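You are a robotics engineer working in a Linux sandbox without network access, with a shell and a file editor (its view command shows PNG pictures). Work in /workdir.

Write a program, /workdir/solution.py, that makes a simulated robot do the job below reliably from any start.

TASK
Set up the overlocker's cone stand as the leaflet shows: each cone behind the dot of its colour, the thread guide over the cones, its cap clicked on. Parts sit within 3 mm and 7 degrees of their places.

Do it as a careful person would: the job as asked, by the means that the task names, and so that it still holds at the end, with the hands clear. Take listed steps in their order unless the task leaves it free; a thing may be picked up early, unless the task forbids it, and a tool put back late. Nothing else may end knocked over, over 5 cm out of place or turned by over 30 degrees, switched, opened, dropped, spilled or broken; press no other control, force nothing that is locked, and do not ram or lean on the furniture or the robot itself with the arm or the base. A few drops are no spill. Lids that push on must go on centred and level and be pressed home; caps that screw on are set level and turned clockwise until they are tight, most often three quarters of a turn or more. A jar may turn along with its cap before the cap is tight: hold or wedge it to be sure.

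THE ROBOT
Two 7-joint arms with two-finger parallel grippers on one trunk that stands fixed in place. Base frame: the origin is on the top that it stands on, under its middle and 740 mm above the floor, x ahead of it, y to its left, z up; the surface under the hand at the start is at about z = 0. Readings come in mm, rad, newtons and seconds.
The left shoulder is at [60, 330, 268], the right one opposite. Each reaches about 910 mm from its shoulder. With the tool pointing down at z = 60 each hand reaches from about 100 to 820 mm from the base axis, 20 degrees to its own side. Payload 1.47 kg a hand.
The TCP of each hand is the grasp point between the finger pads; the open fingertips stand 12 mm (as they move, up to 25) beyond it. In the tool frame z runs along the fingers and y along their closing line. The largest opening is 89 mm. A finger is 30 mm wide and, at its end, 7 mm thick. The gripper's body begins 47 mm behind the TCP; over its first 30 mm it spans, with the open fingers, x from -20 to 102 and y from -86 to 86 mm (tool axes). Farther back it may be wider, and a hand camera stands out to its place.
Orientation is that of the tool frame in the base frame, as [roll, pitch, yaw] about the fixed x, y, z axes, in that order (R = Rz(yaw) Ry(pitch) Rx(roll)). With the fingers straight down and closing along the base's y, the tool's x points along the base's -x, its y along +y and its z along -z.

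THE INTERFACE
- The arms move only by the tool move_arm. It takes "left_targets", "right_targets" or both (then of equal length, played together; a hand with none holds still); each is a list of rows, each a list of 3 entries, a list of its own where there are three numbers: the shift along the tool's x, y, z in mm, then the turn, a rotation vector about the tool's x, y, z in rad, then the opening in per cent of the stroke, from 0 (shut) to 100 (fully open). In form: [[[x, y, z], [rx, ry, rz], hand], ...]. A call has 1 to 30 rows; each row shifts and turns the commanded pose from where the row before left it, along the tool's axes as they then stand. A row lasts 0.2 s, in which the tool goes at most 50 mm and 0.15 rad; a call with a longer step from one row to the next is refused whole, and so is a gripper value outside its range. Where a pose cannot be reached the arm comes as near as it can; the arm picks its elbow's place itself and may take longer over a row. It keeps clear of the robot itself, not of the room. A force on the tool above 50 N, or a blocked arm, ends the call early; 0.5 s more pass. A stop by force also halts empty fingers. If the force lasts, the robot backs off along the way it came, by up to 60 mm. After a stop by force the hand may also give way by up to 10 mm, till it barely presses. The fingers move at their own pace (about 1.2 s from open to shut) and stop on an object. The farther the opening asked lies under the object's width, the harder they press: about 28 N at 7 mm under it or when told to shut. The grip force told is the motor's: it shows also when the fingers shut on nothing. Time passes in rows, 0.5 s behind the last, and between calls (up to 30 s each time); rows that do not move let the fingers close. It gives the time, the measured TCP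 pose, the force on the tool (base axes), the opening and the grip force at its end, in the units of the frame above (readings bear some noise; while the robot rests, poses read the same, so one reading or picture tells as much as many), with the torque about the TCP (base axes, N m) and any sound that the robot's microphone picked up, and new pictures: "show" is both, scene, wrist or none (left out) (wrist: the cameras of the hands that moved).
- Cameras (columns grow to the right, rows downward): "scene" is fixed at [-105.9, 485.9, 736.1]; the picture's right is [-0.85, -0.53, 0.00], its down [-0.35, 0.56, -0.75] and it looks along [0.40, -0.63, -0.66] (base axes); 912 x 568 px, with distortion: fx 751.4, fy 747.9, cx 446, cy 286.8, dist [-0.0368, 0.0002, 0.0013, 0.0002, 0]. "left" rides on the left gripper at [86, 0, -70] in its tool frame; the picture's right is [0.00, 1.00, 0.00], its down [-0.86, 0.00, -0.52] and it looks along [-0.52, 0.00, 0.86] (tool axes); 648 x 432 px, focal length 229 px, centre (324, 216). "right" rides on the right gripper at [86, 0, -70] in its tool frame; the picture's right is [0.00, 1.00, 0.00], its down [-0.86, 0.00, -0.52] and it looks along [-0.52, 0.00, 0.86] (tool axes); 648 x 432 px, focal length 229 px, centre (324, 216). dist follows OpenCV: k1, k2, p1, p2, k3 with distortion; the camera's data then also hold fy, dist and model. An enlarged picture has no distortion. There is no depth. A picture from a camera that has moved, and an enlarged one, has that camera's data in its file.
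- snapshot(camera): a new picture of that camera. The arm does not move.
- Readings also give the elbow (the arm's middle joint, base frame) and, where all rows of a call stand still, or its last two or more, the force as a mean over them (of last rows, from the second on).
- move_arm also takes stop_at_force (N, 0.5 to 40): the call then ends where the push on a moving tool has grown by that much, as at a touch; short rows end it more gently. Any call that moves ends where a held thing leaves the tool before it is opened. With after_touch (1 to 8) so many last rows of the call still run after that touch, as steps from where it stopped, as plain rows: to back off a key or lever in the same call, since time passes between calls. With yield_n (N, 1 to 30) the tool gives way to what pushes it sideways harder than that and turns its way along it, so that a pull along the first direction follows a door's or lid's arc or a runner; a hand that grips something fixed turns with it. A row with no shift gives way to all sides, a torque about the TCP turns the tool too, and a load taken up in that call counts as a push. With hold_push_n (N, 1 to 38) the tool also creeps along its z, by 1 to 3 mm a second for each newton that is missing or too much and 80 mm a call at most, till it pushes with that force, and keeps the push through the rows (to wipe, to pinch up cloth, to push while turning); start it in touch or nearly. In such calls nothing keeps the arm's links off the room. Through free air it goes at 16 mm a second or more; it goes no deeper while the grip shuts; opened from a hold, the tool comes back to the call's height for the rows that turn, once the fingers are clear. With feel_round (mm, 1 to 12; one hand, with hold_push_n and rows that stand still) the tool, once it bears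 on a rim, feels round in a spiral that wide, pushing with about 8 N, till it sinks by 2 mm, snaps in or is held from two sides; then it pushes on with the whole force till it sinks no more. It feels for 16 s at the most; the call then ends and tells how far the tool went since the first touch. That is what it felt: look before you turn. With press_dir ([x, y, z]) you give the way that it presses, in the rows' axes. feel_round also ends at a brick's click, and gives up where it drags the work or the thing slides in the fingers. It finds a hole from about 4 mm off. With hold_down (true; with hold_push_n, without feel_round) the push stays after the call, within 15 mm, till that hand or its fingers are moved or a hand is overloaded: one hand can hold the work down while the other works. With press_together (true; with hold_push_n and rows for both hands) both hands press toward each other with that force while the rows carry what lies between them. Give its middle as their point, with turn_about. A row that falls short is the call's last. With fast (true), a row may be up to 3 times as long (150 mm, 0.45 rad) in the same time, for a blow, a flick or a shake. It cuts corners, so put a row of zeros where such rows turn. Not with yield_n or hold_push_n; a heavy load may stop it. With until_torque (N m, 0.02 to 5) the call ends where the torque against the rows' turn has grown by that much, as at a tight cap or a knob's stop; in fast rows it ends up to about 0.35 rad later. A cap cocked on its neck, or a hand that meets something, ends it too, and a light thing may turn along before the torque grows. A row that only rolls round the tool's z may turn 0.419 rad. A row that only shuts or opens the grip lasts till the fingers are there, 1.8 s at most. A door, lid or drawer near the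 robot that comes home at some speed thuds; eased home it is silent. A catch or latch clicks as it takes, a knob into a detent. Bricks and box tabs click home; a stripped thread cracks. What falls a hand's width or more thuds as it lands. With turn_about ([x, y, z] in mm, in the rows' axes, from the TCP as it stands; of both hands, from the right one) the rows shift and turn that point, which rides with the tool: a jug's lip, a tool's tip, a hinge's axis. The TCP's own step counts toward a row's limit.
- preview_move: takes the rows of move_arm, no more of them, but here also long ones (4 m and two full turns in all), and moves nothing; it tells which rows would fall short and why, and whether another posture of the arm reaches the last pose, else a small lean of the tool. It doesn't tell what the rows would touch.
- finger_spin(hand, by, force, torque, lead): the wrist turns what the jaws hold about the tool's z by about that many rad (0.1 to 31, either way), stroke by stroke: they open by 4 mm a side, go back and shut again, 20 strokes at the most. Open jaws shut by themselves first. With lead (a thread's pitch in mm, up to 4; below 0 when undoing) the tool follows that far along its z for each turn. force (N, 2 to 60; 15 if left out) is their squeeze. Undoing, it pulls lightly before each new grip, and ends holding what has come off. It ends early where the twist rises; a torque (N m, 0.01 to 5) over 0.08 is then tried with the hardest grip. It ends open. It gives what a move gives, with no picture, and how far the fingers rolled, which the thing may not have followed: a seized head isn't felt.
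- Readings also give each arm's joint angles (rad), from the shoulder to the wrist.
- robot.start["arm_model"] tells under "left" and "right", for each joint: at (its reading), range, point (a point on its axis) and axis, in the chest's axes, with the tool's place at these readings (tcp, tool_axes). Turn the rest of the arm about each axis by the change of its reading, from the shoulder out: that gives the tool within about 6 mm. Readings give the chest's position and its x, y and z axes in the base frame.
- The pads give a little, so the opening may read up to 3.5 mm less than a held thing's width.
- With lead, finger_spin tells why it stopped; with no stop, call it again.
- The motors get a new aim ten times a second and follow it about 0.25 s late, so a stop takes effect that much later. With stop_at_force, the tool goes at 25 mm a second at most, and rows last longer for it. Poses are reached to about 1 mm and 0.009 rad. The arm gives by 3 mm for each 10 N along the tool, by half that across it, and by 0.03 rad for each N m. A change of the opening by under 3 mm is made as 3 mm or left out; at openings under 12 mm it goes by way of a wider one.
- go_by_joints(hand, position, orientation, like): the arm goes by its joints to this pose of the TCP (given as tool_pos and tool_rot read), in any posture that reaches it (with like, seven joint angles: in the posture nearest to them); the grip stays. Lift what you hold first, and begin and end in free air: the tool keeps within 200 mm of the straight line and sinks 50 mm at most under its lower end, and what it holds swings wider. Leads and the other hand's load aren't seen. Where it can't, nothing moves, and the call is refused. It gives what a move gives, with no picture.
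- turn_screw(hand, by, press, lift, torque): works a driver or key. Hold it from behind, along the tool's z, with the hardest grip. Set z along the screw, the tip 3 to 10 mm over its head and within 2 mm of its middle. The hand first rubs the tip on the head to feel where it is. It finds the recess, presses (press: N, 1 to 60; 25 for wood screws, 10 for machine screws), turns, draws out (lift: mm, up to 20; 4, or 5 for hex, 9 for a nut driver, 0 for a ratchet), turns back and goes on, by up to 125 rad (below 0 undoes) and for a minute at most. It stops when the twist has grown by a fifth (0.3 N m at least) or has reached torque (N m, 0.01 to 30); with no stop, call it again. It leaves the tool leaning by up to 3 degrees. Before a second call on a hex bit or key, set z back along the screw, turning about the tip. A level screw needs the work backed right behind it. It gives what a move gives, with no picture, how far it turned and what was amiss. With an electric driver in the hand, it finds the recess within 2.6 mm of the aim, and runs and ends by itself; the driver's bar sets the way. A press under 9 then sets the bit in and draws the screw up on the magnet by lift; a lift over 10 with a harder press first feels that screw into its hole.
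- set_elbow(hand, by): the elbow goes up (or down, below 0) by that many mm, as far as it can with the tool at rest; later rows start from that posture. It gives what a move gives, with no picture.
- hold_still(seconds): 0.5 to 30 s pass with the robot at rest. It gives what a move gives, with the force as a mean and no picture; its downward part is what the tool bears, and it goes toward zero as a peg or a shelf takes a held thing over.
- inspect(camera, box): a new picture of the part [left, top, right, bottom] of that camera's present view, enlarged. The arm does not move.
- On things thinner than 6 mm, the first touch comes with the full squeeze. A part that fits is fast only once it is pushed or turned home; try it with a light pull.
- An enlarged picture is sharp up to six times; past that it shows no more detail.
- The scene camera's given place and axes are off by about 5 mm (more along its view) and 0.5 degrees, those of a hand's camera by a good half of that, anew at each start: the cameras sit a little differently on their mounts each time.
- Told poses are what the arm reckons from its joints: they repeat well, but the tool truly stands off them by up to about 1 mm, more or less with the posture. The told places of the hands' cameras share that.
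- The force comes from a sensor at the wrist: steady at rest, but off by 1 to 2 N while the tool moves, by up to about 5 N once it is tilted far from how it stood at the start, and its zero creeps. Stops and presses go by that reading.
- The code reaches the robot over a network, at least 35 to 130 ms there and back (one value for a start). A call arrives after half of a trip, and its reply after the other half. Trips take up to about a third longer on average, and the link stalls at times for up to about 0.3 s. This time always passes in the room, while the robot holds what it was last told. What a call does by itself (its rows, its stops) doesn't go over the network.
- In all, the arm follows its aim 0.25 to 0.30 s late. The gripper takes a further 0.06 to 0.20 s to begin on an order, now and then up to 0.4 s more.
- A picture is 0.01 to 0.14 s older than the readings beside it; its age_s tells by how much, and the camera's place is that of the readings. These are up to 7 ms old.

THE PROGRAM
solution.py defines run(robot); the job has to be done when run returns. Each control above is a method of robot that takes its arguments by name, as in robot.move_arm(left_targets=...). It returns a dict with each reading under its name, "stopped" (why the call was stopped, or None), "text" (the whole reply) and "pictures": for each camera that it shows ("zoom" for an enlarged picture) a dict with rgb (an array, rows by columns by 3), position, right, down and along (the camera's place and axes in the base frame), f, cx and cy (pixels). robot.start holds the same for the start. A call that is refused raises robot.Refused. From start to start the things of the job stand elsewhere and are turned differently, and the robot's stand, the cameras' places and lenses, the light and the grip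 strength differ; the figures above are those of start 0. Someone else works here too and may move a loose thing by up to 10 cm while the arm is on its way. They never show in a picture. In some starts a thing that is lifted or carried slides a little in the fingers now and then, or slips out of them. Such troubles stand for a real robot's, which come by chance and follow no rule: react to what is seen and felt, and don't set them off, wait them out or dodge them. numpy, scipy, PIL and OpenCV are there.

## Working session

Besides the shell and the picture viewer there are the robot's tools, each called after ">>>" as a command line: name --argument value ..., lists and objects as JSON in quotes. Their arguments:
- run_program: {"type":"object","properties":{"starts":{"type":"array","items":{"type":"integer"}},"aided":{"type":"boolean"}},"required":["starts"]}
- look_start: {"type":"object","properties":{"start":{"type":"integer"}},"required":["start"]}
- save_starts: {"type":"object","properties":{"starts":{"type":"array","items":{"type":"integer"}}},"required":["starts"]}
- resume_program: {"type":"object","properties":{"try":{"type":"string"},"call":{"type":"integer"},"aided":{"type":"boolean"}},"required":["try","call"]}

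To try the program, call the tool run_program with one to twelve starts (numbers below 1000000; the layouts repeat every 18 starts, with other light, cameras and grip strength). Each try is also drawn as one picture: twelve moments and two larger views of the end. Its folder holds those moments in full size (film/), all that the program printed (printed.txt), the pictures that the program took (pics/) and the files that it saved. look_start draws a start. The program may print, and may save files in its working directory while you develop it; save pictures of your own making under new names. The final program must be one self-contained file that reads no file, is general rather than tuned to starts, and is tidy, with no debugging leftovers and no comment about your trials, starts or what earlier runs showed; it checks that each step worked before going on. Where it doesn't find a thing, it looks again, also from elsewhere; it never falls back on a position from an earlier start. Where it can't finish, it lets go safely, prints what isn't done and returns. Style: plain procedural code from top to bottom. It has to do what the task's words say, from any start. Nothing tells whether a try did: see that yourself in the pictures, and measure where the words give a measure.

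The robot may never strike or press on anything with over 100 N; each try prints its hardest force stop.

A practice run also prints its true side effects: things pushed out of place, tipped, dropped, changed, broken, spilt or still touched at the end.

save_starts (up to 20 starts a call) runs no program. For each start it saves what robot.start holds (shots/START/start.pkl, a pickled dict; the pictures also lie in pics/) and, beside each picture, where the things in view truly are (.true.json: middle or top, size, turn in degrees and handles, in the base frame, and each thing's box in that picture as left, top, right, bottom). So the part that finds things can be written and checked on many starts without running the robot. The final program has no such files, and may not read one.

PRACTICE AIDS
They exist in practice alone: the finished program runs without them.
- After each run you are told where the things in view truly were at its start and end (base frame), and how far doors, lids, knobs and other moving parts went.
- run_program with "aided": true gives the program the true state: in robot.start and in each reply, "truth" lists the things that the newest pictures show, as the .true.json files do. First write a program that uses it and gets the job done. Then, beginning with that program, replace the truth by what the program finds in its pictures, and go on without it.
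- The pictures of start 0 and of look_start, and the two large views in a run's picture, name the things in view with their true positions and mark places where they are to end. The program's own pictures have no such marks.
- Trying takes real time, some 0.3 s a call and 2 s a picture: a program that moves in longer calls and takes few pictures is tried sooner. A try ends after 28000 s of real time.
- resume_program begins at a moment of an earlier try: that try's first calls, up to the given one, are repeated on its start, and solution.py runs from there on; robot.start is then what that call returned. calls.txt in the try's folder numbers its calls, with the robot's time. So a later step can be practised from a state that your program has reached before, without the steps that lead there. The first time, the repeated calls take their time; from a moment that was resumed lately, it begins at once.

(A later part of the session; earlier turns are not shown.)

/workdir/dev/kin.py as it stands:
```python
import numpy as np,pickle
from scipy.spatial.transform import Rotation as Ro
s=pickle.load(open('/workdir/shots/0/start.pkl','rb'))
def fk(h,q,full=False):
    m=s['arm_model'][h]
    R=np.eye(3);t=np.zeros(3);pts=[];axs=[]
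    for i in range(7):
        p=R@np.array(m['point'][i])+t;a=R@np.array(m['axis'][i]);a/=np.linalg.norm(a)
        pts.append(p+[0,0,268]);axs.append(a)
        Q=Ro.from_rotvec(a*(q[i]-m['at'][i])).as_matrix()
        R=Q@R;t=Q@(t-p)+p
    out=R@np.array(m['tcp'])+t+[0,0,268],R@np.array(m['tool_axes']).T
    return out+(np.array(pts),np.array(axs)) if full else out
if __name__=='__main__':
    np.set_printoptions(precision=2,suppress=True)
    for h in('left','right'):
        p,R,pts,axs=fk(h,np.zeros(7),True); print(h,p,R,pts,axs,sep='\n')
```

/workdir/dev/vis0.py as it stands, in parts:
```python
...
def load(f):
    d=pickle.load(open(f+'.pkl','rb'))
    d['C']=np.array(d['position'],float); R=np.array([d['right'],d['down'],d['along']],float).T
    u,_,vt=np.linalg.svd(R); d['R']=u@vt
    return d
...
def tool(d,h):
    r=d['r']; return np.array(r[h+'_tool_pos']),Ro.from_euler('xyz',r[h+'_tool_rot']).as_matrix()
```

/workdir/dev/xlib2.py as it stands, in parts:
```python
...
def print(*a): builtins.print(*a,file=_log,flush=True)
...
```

View /workdir/tmp/m.png

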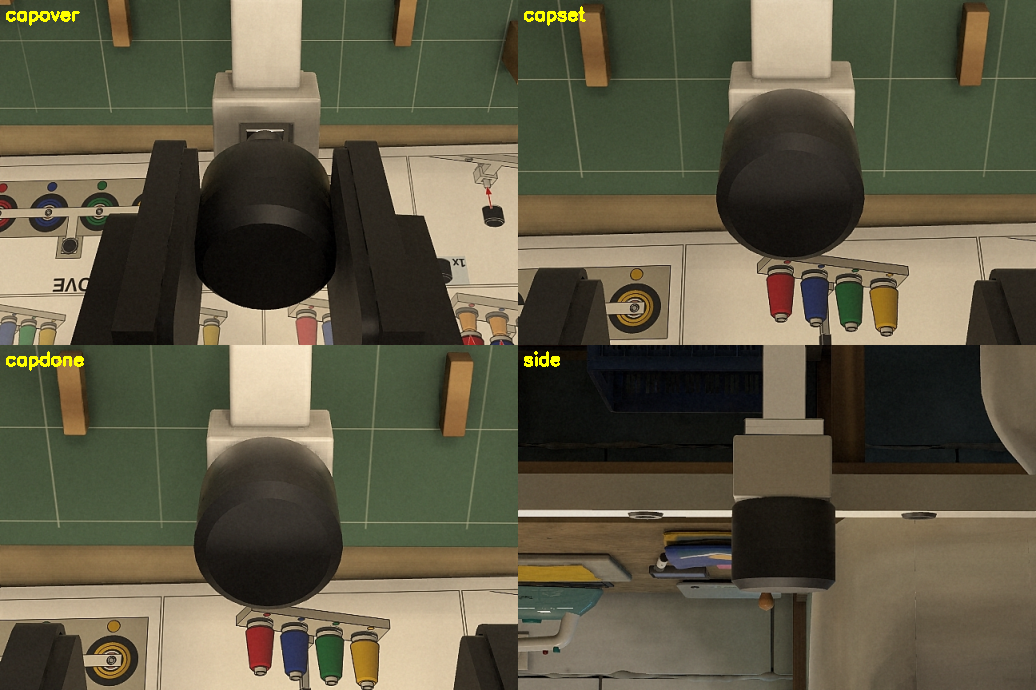

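```bash
cd /workdir
python3 dev/kin.py; cat runs/012_start0/printed.txt | head; python3 - <<'E'
import pickle
s=pickle.load(open('shots/0/start.pkl','rb'))
print(s['pictures']['right'].keys(), s['pictures']['right']['f']); print(s['text'][:1500])
for i in range(18):
    s=pickle.load(open(f'shots/{i}/start.pkl','rb')); print(i,s['pictures']['right']['f'],s['pictures']['left']['f'],s['pictures']['right']['cx'],s['pictures']['right']['rgb'].shape,s['left_joint angles'],s['right_joint angles'])
E
```

```text
left
[ -40.98  330.19 1150.22]
[[-1. -0.  0.]
 [ 0. -1.  0.]
 [ 0.  0.  1.]]
[[  60.    330.    268.  ]
 [  60.    330.    268.  ]
 [  60.04  330.01  560.96]
 [ 112.51  329.98  560.98]
 [  34.99  330.06  903.43]
 [  34.99  330.06  903.43]
 [ -40.99  330.09 1000.42]]
[[ 0.  0. -1.]
 [ 0.  1.  0.]
 [-0. -0. -1.]
 [ 0.  1. -0.]
 [-0. -0. -1.]
 [ 0.  1. -0.]
 [-0. -0. -1.]]
right
[ -41.01 -330.07 1150.34]
[[-1.  0. -0.]
 [-0. -1. -0.]
 [-0. -0.  1.]]
[[  60.   -330.    268.  ]
 [  60.   -330.    268.  ]
 [  59.99 -329.95  561.01]
 [ 112.51 -329.97  561.03]
 [  35.03 -330.01  903.52]
 [  35.03 -330.01  903.52]
 [ -40.99 -330.03 1000.54]]
[[ 0.  0.  1.]
 [ 0.  1.  0.]
 [ 0. -0.  1.]
 [-0.  1. -0.]
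 [-0. -0.  1.]
 [-0.  1.  0.]
 [-0. -0.  1.]]
dict_keys(['position', 'right', 'down', 'along', 'f', 'cx', 'cy', 'age_s', 'rgb']) 228.8
time: 0.0
left_tool_pos: [411.5, 212.2, 287.5]
left_tool_rot: [3.141, 0.002, 3.142]
left_contact_force: [0.0, 0.0, 0.0]
left_wrist_torque: [0.0, 0.0, 0.0]
left_grip_width: 88.8
left_gripper_force: 0.1
left_joint angles: [1.445, -0.644, -0.871, 2.206, -0.485, 1.405, -2.37]
left_elbow: [81.1, 483.0, 523.1]
right_tool_pos: [448.3, -116.5, 262.1]
right_tool_rot: [-3.142, 0.002, 3.142]
right_contact_force: [0.0, 0.0, 0.0]
right_wrist_torque: [0.0, 0.0, 0.0]
right_grip_width: 88.8
right_gripper_force: 0.0
right_joint angles: [0.641, -0.112, -0.131, 2.065, -0.017, 1.185, -2.627]
right_elbow: [79.9, -324.0, 565.0]
chest position: [0.1, -0.2, 268.1]
chest axes: [[1.0, 0.0, 0.0], [0.0, 1.0, 0.0], [0.0, 0.0, 1.0]]
0 228.8 228.8 324.0 (432, 648, 3) [1.445, -0.644, -0.871, 2.206, -0.485, 1.405, -2.37] [0.641, -0.112, -0.131, 2.065, -0.017, 1.185, -2.627]
1 228.8 228.8 324.0 (432, 648, 3) [0.651, -0.417, -0.295, 2.25, -0.122, 1.295, -2.726] [1.026, -0.393, -0.354, 2.016, -0.134, 1.496, -2.435]
2 228.8 228.8 324.0 (432, 648, 3) [-0.972, -0.318, 0.531, 2.147, 0.166, 1.278, 2.628] [0.749, 0.077, 0.112, 1.766, -0.009, 1.3, -2.279]
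3 228.8 228.8 324.0 (432, 648, 3) [0.796, -0.483, -0.218, 2.199, -0.101, 1.417, -2.522] [1.093, -0.457, -0.428, 2.164, -0.187, 1.401, -2.405]
4 228.8 228.8 324.0 (432, 648, 3) [1.058, -0.644, -0.412, 2.168, -0.244, 1.578, -2.421] [0.782, -0.262, -0.119, 1.962, -0.031, 1.44, -2.471]
5 228.8 228.8 324.0 (432, 648, 3) [1.215, -0.407, -0.703, 2.138, -0.267, 1.33, -2.524] [0.749, -0.133, -0.246, 2.086, -0.035, 1.187, -2.623]
6 228.8 228.8 324.0 (432, 648, 3) [-1.016, -0.349, 0.524, 2.194, 0.18, 1.258, 2.566] [0.763, 0.035, 0.07, 1.738, -0.003, 1.368, -2.309]
7 228.8 228.8 324.0 (432, 648, 3) [0.841, -0.483, -0.442, 2.171, -0.202, 1.417, -2.663] [0.534, -0.11, -0.023, 2.023, -0.005, 1.227, -2.627]
8 228.8 228.8 324.0 (432, 648, 3) [1.417, -0.588, -0.792, 2.019, -0.407, 1.56, -2.419] [0.761, -0.304, -0.12, 2.075, -0.037, 1.368, -2.489]
9 228.8 228.8 324.0 (432, 648, 3) [0.866, -0.476, -0.269, 2.224, -0.124, 1.381, -2.492] [0.532, -0.077, -0.007, 2.044, 0.0, 1.176, -2.618]
10 228.8 228.8 324.0 (432, 648, 3) [1.066, -0.621, -0.419, 2.176, -0.239, 1.545, -2.416] [0.531, -0.096, -0.016, 2.044, -0.005, 1.19, -2.623]
11 228.8 228.8 324.0 (432, 648, 3) [-0.894, -0.415, 0.335, 2.03, 0.133, 1.508, 2.548] [0.75, 0.035, 0.079, 1.836, -0.003, 1.269, -2.311]
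12 228.8 228.8 324.0 (432, 648, 3) [1.449, -0.646, -0.812, 2.061, -0.45, 1.56, -2.388] [1.068, -0.367, -0.393, 2.142, -0.141, 1.342, -2.412]
13 228.8 228.8 324.0 (432, 648, 3) [1.651, -0.78, -1.007, 2.234, -0.644, 1.429, -2.227] [1.086, -0.384, -0.405, 2.094, -0.152, 1.401, -2.409]
14 228.8 228.8 324.0 (432, 648, 3) [-0.726, -0.272, 0.323, 2.231, 0.093, 1.173, 2.688] [0.468, 0.157, 0.237, 1.756, -0.038, 1.232, -2.426]
15 228.8 228.8 324.0 (432, 648, 3) [-0.918, -0.625, 0.621, 2.276, 0.353, 1.407, 2.69] [0.763, -0.241, -0.093, 1.998, -0.023, 1.382, -2.464]
16 228.8 228.8 324.0 (432, 648, 3) [-0.698, -0.354, 0.162, 2.054, 0.056, 1.44, 2.59] [0.756, 0.349, 0.08, 1.428, -0.028, 1.365, -2.306]
17 228.8 228.8 324.0 (432, 648, 3) [1.426, -0.737, -0.798, 2.133, -0.501, 1.573, -2.367] [1.087, -0.403, -0.417, 2.164, -0.164, 1.351, -2.407]
```

```bash
mkdir -p /workdir/src; cd /workdir/src
cat > a_parts.py <<'E'
"""Sets up the overlocker's cone stand in the order of its leaflet.

Every part goes through the same round: find it with a hand camera, measure it from close by,
take it, measure it in the fingers, measure its seat, ease it in by feel, and look at the result.
Lengths are in mm and angles in rad. A pose is a 4 x 4 matrix in the base frame; a part's own
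frame has its origin in the middle of its foot and z along its axis.
"""
from types import SimpleNamespace

import cv2
import numpy as np
from scipy.optimize import least_squares
from scipy.spatial.transform import Rotation


class Mishap(Exception):
    """A move or a check went wrong; the step is taken up again from a fresh look."""


# ---------------------------------------------------------------- poses

def shift(x=0.0, y=0.0, z=0.0):
    pose = np.eye(4)
    pose[:3, 3] = x, y, z
    return pose


def turn(x=0.0, y=0.0, z=0.0):
    pose = np.eye(4)
    pose[:3, :3] = cv2.Rodrigues(np.array([x, y, z], float))[0]
    return pose


def inverse(pose):
    return np.linalg.inv(pose)


def moved(pose, points):
    return np.asarray(points, float) @ pose[:3, :3].T + pose[:3, 3]


def unit(vector):
    return vector / (np.linalg.norm(vector, axis=-1, keepdims=True) + 1e-9)


def wrapped(angle):
    return (angle + np.pi) % (2 * np.pi) - np.pi


def apart(one, other):
    """The level distance between two poses."""
    return np.linalg.norm(one[:2, 3] - other[:2, 3])


def lean(pose):
    return np.arccos(np.clip(pose[2, 2], -1, 1))


def heading(pose):
    return np.arctan2(-pose[0, 1], pose[1, 1])


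# ---------------------------------------------------------------- the parts

def disc(radius, z, x=0.0, y=0.0):
    angles = np.linspace(0, 2 * np.pi, 40, endpoint=False)
    return np.c_[x + radius * np.cos(angles), y + radius * np.sin(angles), np.full(40, z)]


def oblong(length, width, z, x=0.0, y=0.0):
    corners = np.array([[1, 1], [-1, 1], [-1, -1], [1, -1]]) * [length / 2, width / 2] + [x, y]
    return np.c_[corners, np.full(4, z)]


def turned(*profile):
    """A convex round body from (radius, height) pairs."""
    return [disc(radius, z) for radius, z in profile]


def block(length, width, bottom, top, x=0.0, y=0.0):
    return [oblong(length, width, bottom, x, y), oblong(length, width, top, x, y)]


MAT = 9.0                                   # thickness of the cutting mat
PLATE = 22.0                                # thickness of the stand's base plate
SLOTS = (-114.0, -38.0, 38.0, 114.0)        # the pins' places along the plate
DOT = -40.0                                 # from a pin to its coloured dot
SOCKET = 50.0                               # from the row of pins to the mast
RACK = (-78.0, -26.0, 26.0, 78.0)           # the pins' places along their rack
COLOURS = ('red', 'blue', 'green', 'yellow')

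# Each shape is a list of convex bodies from the bottom up, each with the edges on its top face.
SHAPES = {
    'plate': [(block(90, 304, 0, PLATE, -9),
               [disc(4.3, PLATE, 0, y) for y in SLOTS] + [disc(7, PLATE, DOT, y) for y in SLOTS]),
              (block(35, 35, 0, 40, SOCKET), [oblong(35, 35, 40, SOCKET), oblong(14.6, 14.6, 40, SOCKET)])],
    'rack': [(block(28, 200, 0, 21), [oblong(28, 200, 21)])],
    'block': [(block(28, 28, 0, 23), [oblong(28, 28, 23)])],
    'pin': [(turned((3, 0), (4, 1.5), (4, 98.5), (3, 100)), [disc(3, 100)])],
    'felt': [(turned((27, 0), (27, 10)), [disc(27, 10), disc(4.75, 10)])],
    'holder': [(turned((21, 0), (16.8, 33), (13, 38)), [disc(13, 38), disc(4.75, 38)])],
    'cone': [(turned((26.4, 0), (29, 15), (21.5, 98), (18.3, 104)), []),
             (turned((12, 104), (12, 112)), [disc(12, 112), disc(9, 112)])],
    'thick mast': [(block(14, 14, 0, 135), []),
                   (block(18, 18, 135, 165), [oblong(18, 18, 165), oblong(10.6, 10.6, 165)])],
    'thin mast': [(block(10, 10, 0, 85), []),
                  (block(18, 18, 85, 89), [oblong(18, 18, 89)]),
                  (block(10, 10, 89, 102), []),
                  (turned((4, 102), (4, 112), (2.65, 114)), [disc(2.65, 114)])],
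    'guide': [(block(14, 248, 2, 10, -50), [oblong(14, 248, 10, -50)]),
              (block(32, 13, 2, 10, -27), []),
              (block(22, 22, 0, 14), [oblong(22, 22, 14), oblong(10.6, 10.6, 14)])],
    'cap': [(turned((12, 0), (12, 18), (10, 20)), [disc(10, 20)])],
}

# How a part is handled. height: its length; sides: in how many ways it fits (0 if it is round);
# tips: where on it the fingertips go; width: what it measures there; wide and squeeze: the openings
# before and in the grip; depth: how far it slides from the mouth of its seat to the bottom;
# short: how far above the bottom it is let go; gap: from how high the seat shows past it.
HANDLING = {
    'pin': SimpleNamespace(height=100, sides=0, tips=56, width=8, wide=30, squeeze=0,
                           depth=18, short=0, gap=30),
    'felt': SimpleNamespace(height=10, sides=0, tips=2.5, width=50, wide=68, squeeze=49,
                            depth=82, short=14, gap=55),
    'holder': SimpleNamespace(height=38, sides=0, tips=14, width=38, wide=56, squeeze=0,
                              depth=72, short=0, gap=50),
    'cone': SimpleNamespace(height=112, sides=0, tips=76, width=46, wide=62, squeeze=0,
                            depth=72, short=0, gap=85),
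    'thick mast': SimpleNamespace(height=165, sides=4, tips=137, width=18, wide=40, squeeze=0,
                                  depth=31.7, short=0, gap=60),
    'thin mast': SimpleNamespace(height=114, sides=4, tips=92, width=10, wide=32, squeeze=0,
                                 depth=27, short=0, gap=45),
    'guide': SimpleNamespace(height=14, sides=1, tips=2, width=22, wide=44, squeeze=0,
                             depth=25, short=0, gap=45),
    'cap': SimpleNamespace(height=20, sides=0, tips=5, width=24, wide=42, squeeze=0,
                           depth=11, short=0, gap=35),
}
STANDS_ALONE = ('felt', 'holder', 'cone', 'cap')


def thing(kind, pose, colour=None):
    return SimpleNamespace(kind=kind, pose=pose, colour=colour)


def along_edges(ring, spacing):
    """Points along a closed line, at most about `spacing` from each other."""
    ends = np.roll(ring, -1, axis=0)
    counts = np.ceil(np.linalg.norm(ends - ring, axis=1) / spacing).astype(int)
    return np.vstack([np.linspace(a, b, n, endpoint=False) for a, b, n in zip(ring, ends, counts)])


def skin(kind):
    """Points all over a shape's sides, for keeping clear of it."""
    points = []
    for rings, _ in SHAPES[kind]:
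        for low, high in zip(rings, rings[1:]):
            for ring in np.linspace(low, high, 2 + int((high[0, 2] - low[0, 2]) / 12)):
                points.append(along_edges(ring, 8) if len(ring) == 4 else ring[::2])
    return np.vstack(points)


SKINS = {kind: skin(kind) for kind in SHAPES}


E
cat > b_motion.py <<'E'
# ---------------------------------------------------------------- moving the arms

SHOULDERS = {'left': np.array([60.0, 330.0, 268.0]), 'right': np.array([60.0, -330.0, 268.0])}
OUTWARD = {'left': 1, 'right': -1}
UPPER_ARM, FOREARM, WRIST_OFFSET, HAND_LENGTH = 297.7, 351.2, 76.0, 247.0
STROKE = 89.2
DOWN = turn(y=np.pi)                        # fingers straight down, closing along the base's y


def fingertips(opening):
    """How far the fingertips stand beyond the TCP."""
    return np.sqrt(55 ** 2 - (opening / 2 - 8.2) ** 2) - 30


def bearing(hand, pose):
    return np.arctan2(pose[1, 3] - SHOULDERS[hand][1], pose[0, 3] - SHOULDERS[hand][0])


def radius(hand, pose):
    return np.linalg.norm(pose[:2, 3] - SHOULDERS[hand][:2])


def around(hand, angle, distance, z, twist):
    """A downward tool pose given about the arm's own axis; twist 0 has the camera on the inside."""
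    return shift(*SHOULDERS[hand][:2], z) @ turn(z=angle) @ shift(distance) @ turn(z=twist) @ DOWN


def posture(hand, tool, flipped):
    """The arm with its elbow up at this tool pose, or None if it is too near a limit there.

    With the wrist flipped over, the hand gets close to the arm's own base but less far out.
    """
    axis = tool[:3, 2]
    back = tool[:3, 3] - HAND_LENGTH * axis - SHOULDERS[hand]
    forearm = unit(back * [1, 1, 0])
    for _ in range(4):
        wrist = back + (1 if flipped else -1) * WRIST_OFFSET * unit(forearm - forearm @ axis * axis)
        span = np.linalg.norm(wrist)
        if not 172 < span < 632:
            return None
        q1 = np.arctan2(wrist[1], wrist[0])
        q2 = (np.arctan2(np.hypot(*wrist[:2]), wrist[2]) - 0.1773
              - np.arccos((UPPER_ARM ** 2 + span ** 2 - FOREARM ** 2) / (2 * UPPER_ARM * span)))
        q4 = np.arccos((span ** 2 - UPPER_ARM ** 2 - FOREARM ** 2) / (2 * UPPER_ARM * FOREARM)) + 0.4
        frame = (turn(z=q1) @ turn(y=q2 + q4))[:3, :3]
        forearm = frame[:, 2]
    rest = frame.T @ tool[:3, :3] * [-1, -1, 1]
    mirror = -OUTWARD[hand]
    q5 = mirror * np.arctan2(rest[1, 2], rest[0, 2])
    q6 = np.arccos(np.clip(rest[2, 2], -1, 1))
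    q7 = mirror * np.arctan2(rest[2, 1], -rest[2, 0])
    if flipped:
        if not -1.2 < q5 < 0.25 or q6 > 1.6:
            return None
        q5, q6, q7 = min(q5 + np.pi, 2.85), -q6, wrapped(q7 + np.pi)
    if abs(q7) > (2.75 if flipped else 2.85) or abs(q5) > 2.85 or not 0.25 < abs(q6) < 2.6 or abs(q1) > 2.6:
        return None
    return SimpleNamespace(angles=[mirror * q1, q2, 0, q4, q5, q6, q7], span=span,
                           wrist=wrist + SHOULDERS[hand], forearm=forearm)


def tool_pose(job, hand):
    pose = shift(*job.now[hand + '_tool_pos'])
    pose[:3, :3] = Rotation.from_euler('xyz', job.now[hand + '_tool_rot']).as_matrix()
    return pose


def command(job, hand, control, **arguments):
    """Runs one control that moves an arm, and returns why it stopped early ('' if it did not)."""
    try:
        job.now = control(**arguments)
    except job.robot.Refused as refusal:
        raise Mishap(f'the {hand} arm cannot go there') from refusal
    stopped = job.now['stopped'] or ''
    job.heard += ' ' + str(job.now.get('heard', ''))
    job.aim[hand] = tool_pose(job, hand)
    if 'left the tool' in stopped:
        raise Mishap('it slipped out of the fingers')
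    if 'out of reach' in job.now['text']:
        raise Mishap(f'the {hand} arm fell short')
    return stopped


def rows_to(job, hand, goal, step):
    """Equal rows that lead straight from the commanded pose to the goal."""
    start = job.aim[hand]
    way = start[:3, :3].T @ (goal[:3, 3] - start[:3, 3])
    spin = Rotation.from_matrix(start[:3, :3].T @ goal[:3, :3]).as_rotvec()
    count = 1 + int(max(np.linalg.norm(way) / step, np.linalg.norm(spin) / 0.14))
    return [[(turn(*spin * i / count)[:3, :3].T @ way / count).tolist(), (spin / count).tolist(),
             min(100.0, job.opening[hand] / STROKE * 100)] for i in range(count)]


def line(job, hand, goal, step=45, touch=None):
    """Moves straight to the goal. With `touch` (N) it ends at a contact, and then returns True."""
    start = job.aim[hand]
    rows = rows_to(job, hand, goal, step)
    guard = {'stop_at_force': touch} if touch else {}
    for first in range(0, len(rows), 30):
        stopped = command(job, hand, job.robot.move_arm, **{hand + '_targets': rows[first:first + 30]}, **guard)
        if stopped and not touch:
            raise Mishap('the hand met something on its way')
        if stopped:
            if "row's line" in stopped:
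                way = unit(goal[:3, 3] - start[:3, 3])
                reached = start[:3, 3] + way * ((job.aim[hand][:3, 3] - start[:3, 3]) @ way)
                job.aim[hand] = shift(*reached - goal[:3, 3]) @ goal
            return True
    if np.linalg.norm(job.aim[hand][:3, 3] - goal[:3, 3]) < 2.5:
        job.aim[hand] = goal
    return False


def in_reach(job, hand, goal):
    rows = rows_to(job, hand, goal, 45)
    return 'every row is in reach' in job.robot.preview_move(**{hand + '_targets': rows})['text']


def set_fingers(job, hand, opening):
    aim = job.aim[hand]
    job.opening[hand] = opening
    line(job, hand, aim)
    job.aim[hand] = aim


def press(job, hand, force, seconds=1.2, **options):
    rows = rows_to(job, hand, job.aim[hand], 1) * round(seconds / 0.2)
    return command(job, hand, job.robot.move_arm, **{hand + '_targets': rows}, hold_push_n=force, **options)


def swing(job, hand, goal, flipped):
    """Goes to a pose in free air by the joints, which also puts the elbow back up."""
    arm = posture(hand, goal, flipped)
    if arm is None:
        raise Mishap(f'the {hand} arm cannot go there')
    stopped = command(job, hand, job.robot.go_by_joints, hand=hand, position=goal[:3, 3].tolist(),
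                      orientation=Rotation.from_matrix(goal[:3, :3]).as_euler('xyz').tolist(),
                      like=[float(angle) for angle in arm.angles])
    if stopped:
        raise Mishap('the arm met something on its way')
    job.aim[hand] = goal


def is_flipped(job, hand):
    return job.now[hand + '_joint angles'][5] < 0


def raised(job, tool, hang):
    """The tool drawn back along its axis till what hangs under it passes over everything."""
    tallest = max([moved(t.pose, SKINS[t.kind])[:, 2].max() for t in job.things + job.built] + [150])
    return tool @ shift(z=(tallest + 55 + hang - tool[2, 3]) / tool[2, 2])


def travel(job, hand, goal, flipped):
    """Brings a raised hand to another raised pose, after the other arm has made way."""
    for other in job.at_work - {hand}:
        park(job, other)
    job.at_work = {hand}
    if flipped != is_flipped(job, hand):
        twist = np.pi / 2 * (np.sign(wrapped(heading(job.aim[hand]) - bearing(hand, job.aim[hand]))) or 1)
        open_air = around(hand, np.clip(bearing(hand, goal), -0.7, 0.7), 340, 380, twist)
        swing(job, hand, open_air, not flipped)
        swing(job, hand, open_air, flipped)
    swing(job, hand, goal, flipped)


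def park(job, hand):
    twist = np.pi / 2 * (np.sign(wrapped(heading(job.aim[hand]) - bearing(hand, job.aim[hand]))) or 1)
    swing(job, hand, around(hand, 1.3 * OUTWARD[hand], 330, 360, twist), is_flipped(job, hand))


E
cd ..; python3 - <<'E'
import sys; sys.path.insert(0,'dev')
exec(open('src/a_parts.py').read()+open('src/b_motion.py').read())
from kin import fk
rng=np.random.default_rng(0); e=[]
for i in range(2000):
    h=['left','right'][i%2]; fl=(i//2)%2
    T=around(h,rng.uniform(-1.5,1.5),rng.uniform(120,650),rng.uniform(20,380),rng.uniform(-3.14,3.14))@turn(*rng.normal(0,.2,2))
    a=posture(h,T,fl)
    if a is None or a.angles[4]==2.85: continue
    p,R=fk(h,a.angles); e.append((fl,np.linalg.norm(p-T[:3,3]),np.abs(R-T[:3,:3]).max()))
e=np.array(e); print(len(e),e[:,0].sum(),np.percentile(e[:,1:],[50,99,100],axis=0))
print(DOWN.round(2),[fingertips(w) for w in (0,8,24,50,68,89)],{k:len(v) for k,v in SKINS.items()})
E
grep -a "joints" runs/008_start0/log.txt runs/007_start0/log.txt 2>/dev/null | cut -c1-130 | head -20
```

```text
902 81.0 [[1.97173880e-01 1.36923754e-04]
 [3.35430689e+01 2.68032558e-04]
 [1.44870467e+02 3.03293409e-04]]
[[-1.  0.  0.  0.]
 [ 0.  1.  0.  0.]
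 [-0.  0. -1.  0.]
 [ 0.  0.  0.  1.]] [np.float64(24.385292129398373), np.float64(24.83940189316437), np.float64(24.86857023834319), np.float64(22.371366222392943), np.float64(18.573243663564412), np.float64(11.31960793618449)] {'plate': 400, 'rack': 174, 'block': 48, 'pin': 280, 'felt': 40, 'holder': 120, 'cone': 300, 'thick mast': 152, 'thin mast': 200, 'guide': 192, 'cap': 100}
runs/008_start0/log.txt:joints [ 330 -560  320] q [-0.67 -0.42 -0.03  2.19 -0.01  1.38 -1.83] r 2.5 [329.1, -559.9, 319.8] F [-0.2
runs/008_start0/log.txt:joints [181.3  17.5 260. ] q [ 1.12 -0.48  0.07  2.41  0.03  1.22  2.74] l 9.1 [181.3, 17.5, 259.6] F [-0.
runs/008_start0/log.txt:joints [ 206.  -313.2  260. ] q [ 1.33  0.74  0.04  0.89 -0.02  1.51  1.36] l 19.5 [205.8, -313.3, 259.9] 
runs/008_start0/log.txt:joints [181.3  69.5 260. ] q [ 1.07 -0.67  0.06  2.53  0.03  1.28  2.67] l 36.5 [181.1, 69.6, 259.4] F [-0
runs/008_start0/log.txt:joints [ 207.  -237.2  260. ] q [ 1.28  0.38  0.04  1.45 -0.02  1.3   1.33] l 46.8 [207.2, -237.3, 259.5] 
runs/008_start0/log.txt:joints [181.3 121.5 260. ] q [ 0.99 -0.85  0.04  2.63  0.03  1.37  1.75] l 63.8 [181.0, 122.0, 259.7] F [-
runs/008_start0/log.txt:joints [ 208.5 -161.2  260. ] q [ 1.2   0.12  0.09  1.8  -0.01  1.21  1.29] l 73.8 [208.3, -161.6, 259.9] 
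runs/008_start0/log.txt:joints [181.3 173.5 260. ] q [ 1.2  -0.44 -0.19  2.37  3.05 -1.21 -1.34] l 96.2 [181.2, 173.7, 260.2] F [-
runs/007_start0/log.txt:joints [330 520 320] left t 5.4 [330.0, 519.3, 319.5] [-3.14, -0.004, 2.339] F [-0.7, -0.1, 0.1] T [0.01, 
runs/007_start0/log.txt:joints [ 280 -200  230] right t 9.8 [280.1, -200.5, 230.1] [-3.138, 0.0, 0.042] F [-0.2, 0.0, -0.2] T [0.0
runs/007_start0/log.txt:joints [ 280 -200  230] right t 12.6 [280.2, -200.3, 230.0] [-3.141, 0.001, 1.538] F [-0.1, -0.3, -0.1] T 
runs/007_start0/log.txt:joints [ 280 -200  230] right t 16.9 [280.5, -200.6, 229.4] [-3.14, 0.002, -1.459] F [0.0, -0.2, 0.0] T [0
runs/007_start0/log.txt:joints [ 300 -120  230] right t 22.8 [300.0, -119.9, 229.8] [-3.14, -0.002, 3.042] F [0.0, -0.1, -0.3] T [
runs/007_start0/log.txt:joints [ 300 -240  230] right t 24.4 [300.0, -240.6, 229.5] [-3.14, 0.0, 2.142] F [-0.2, -0.1, -0.2] T [0.
runs/007_start0/log.txt:joints [ 300 -100  230] right t 26.6 [300.0, -99.4, 230.3] [3.14, 0.0, 1.541] F [0.0, -0.4, -0.1] T [0.04,
runs/007_start0/log.txt:joints [ 200 -150  230] right t 29.5 [199.9, -150.1, 230.2] [-3.14, -0.001, 0.04] F [0.1, 0.2, -0.3] T [-0
runs/007_start0/log.txt:joints [ 240 -180  330] right t 30.9 [240.5, -180.1, 330.3] [-3.139, -0.001, 0.04] F [-0.1, 0.0, -0.1] T [
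runs/007_start0/log.txt:joints [ 240 -180  330] right t 33.8 [240.5, -179.8, 329.9] [3.14, 0.002, 1.644] F [0.2, -0.1, -0.2] T [0.
runs/007_start0/log.txt:joints [ 270 -200  230] right t 37.9 [269.7, -200.2, 230.3] [-3.141, 0.0, 0.038] F [0.1, 0.1, -0.1] T [-0.
runs/007_start0/log.txt:joints [ 260 -200  200] right t 47.7 [260.0, -199.9, 199.7] [3.137, -0.401, 0.042] F [-0.3, 0.0, -0.2] T [
```

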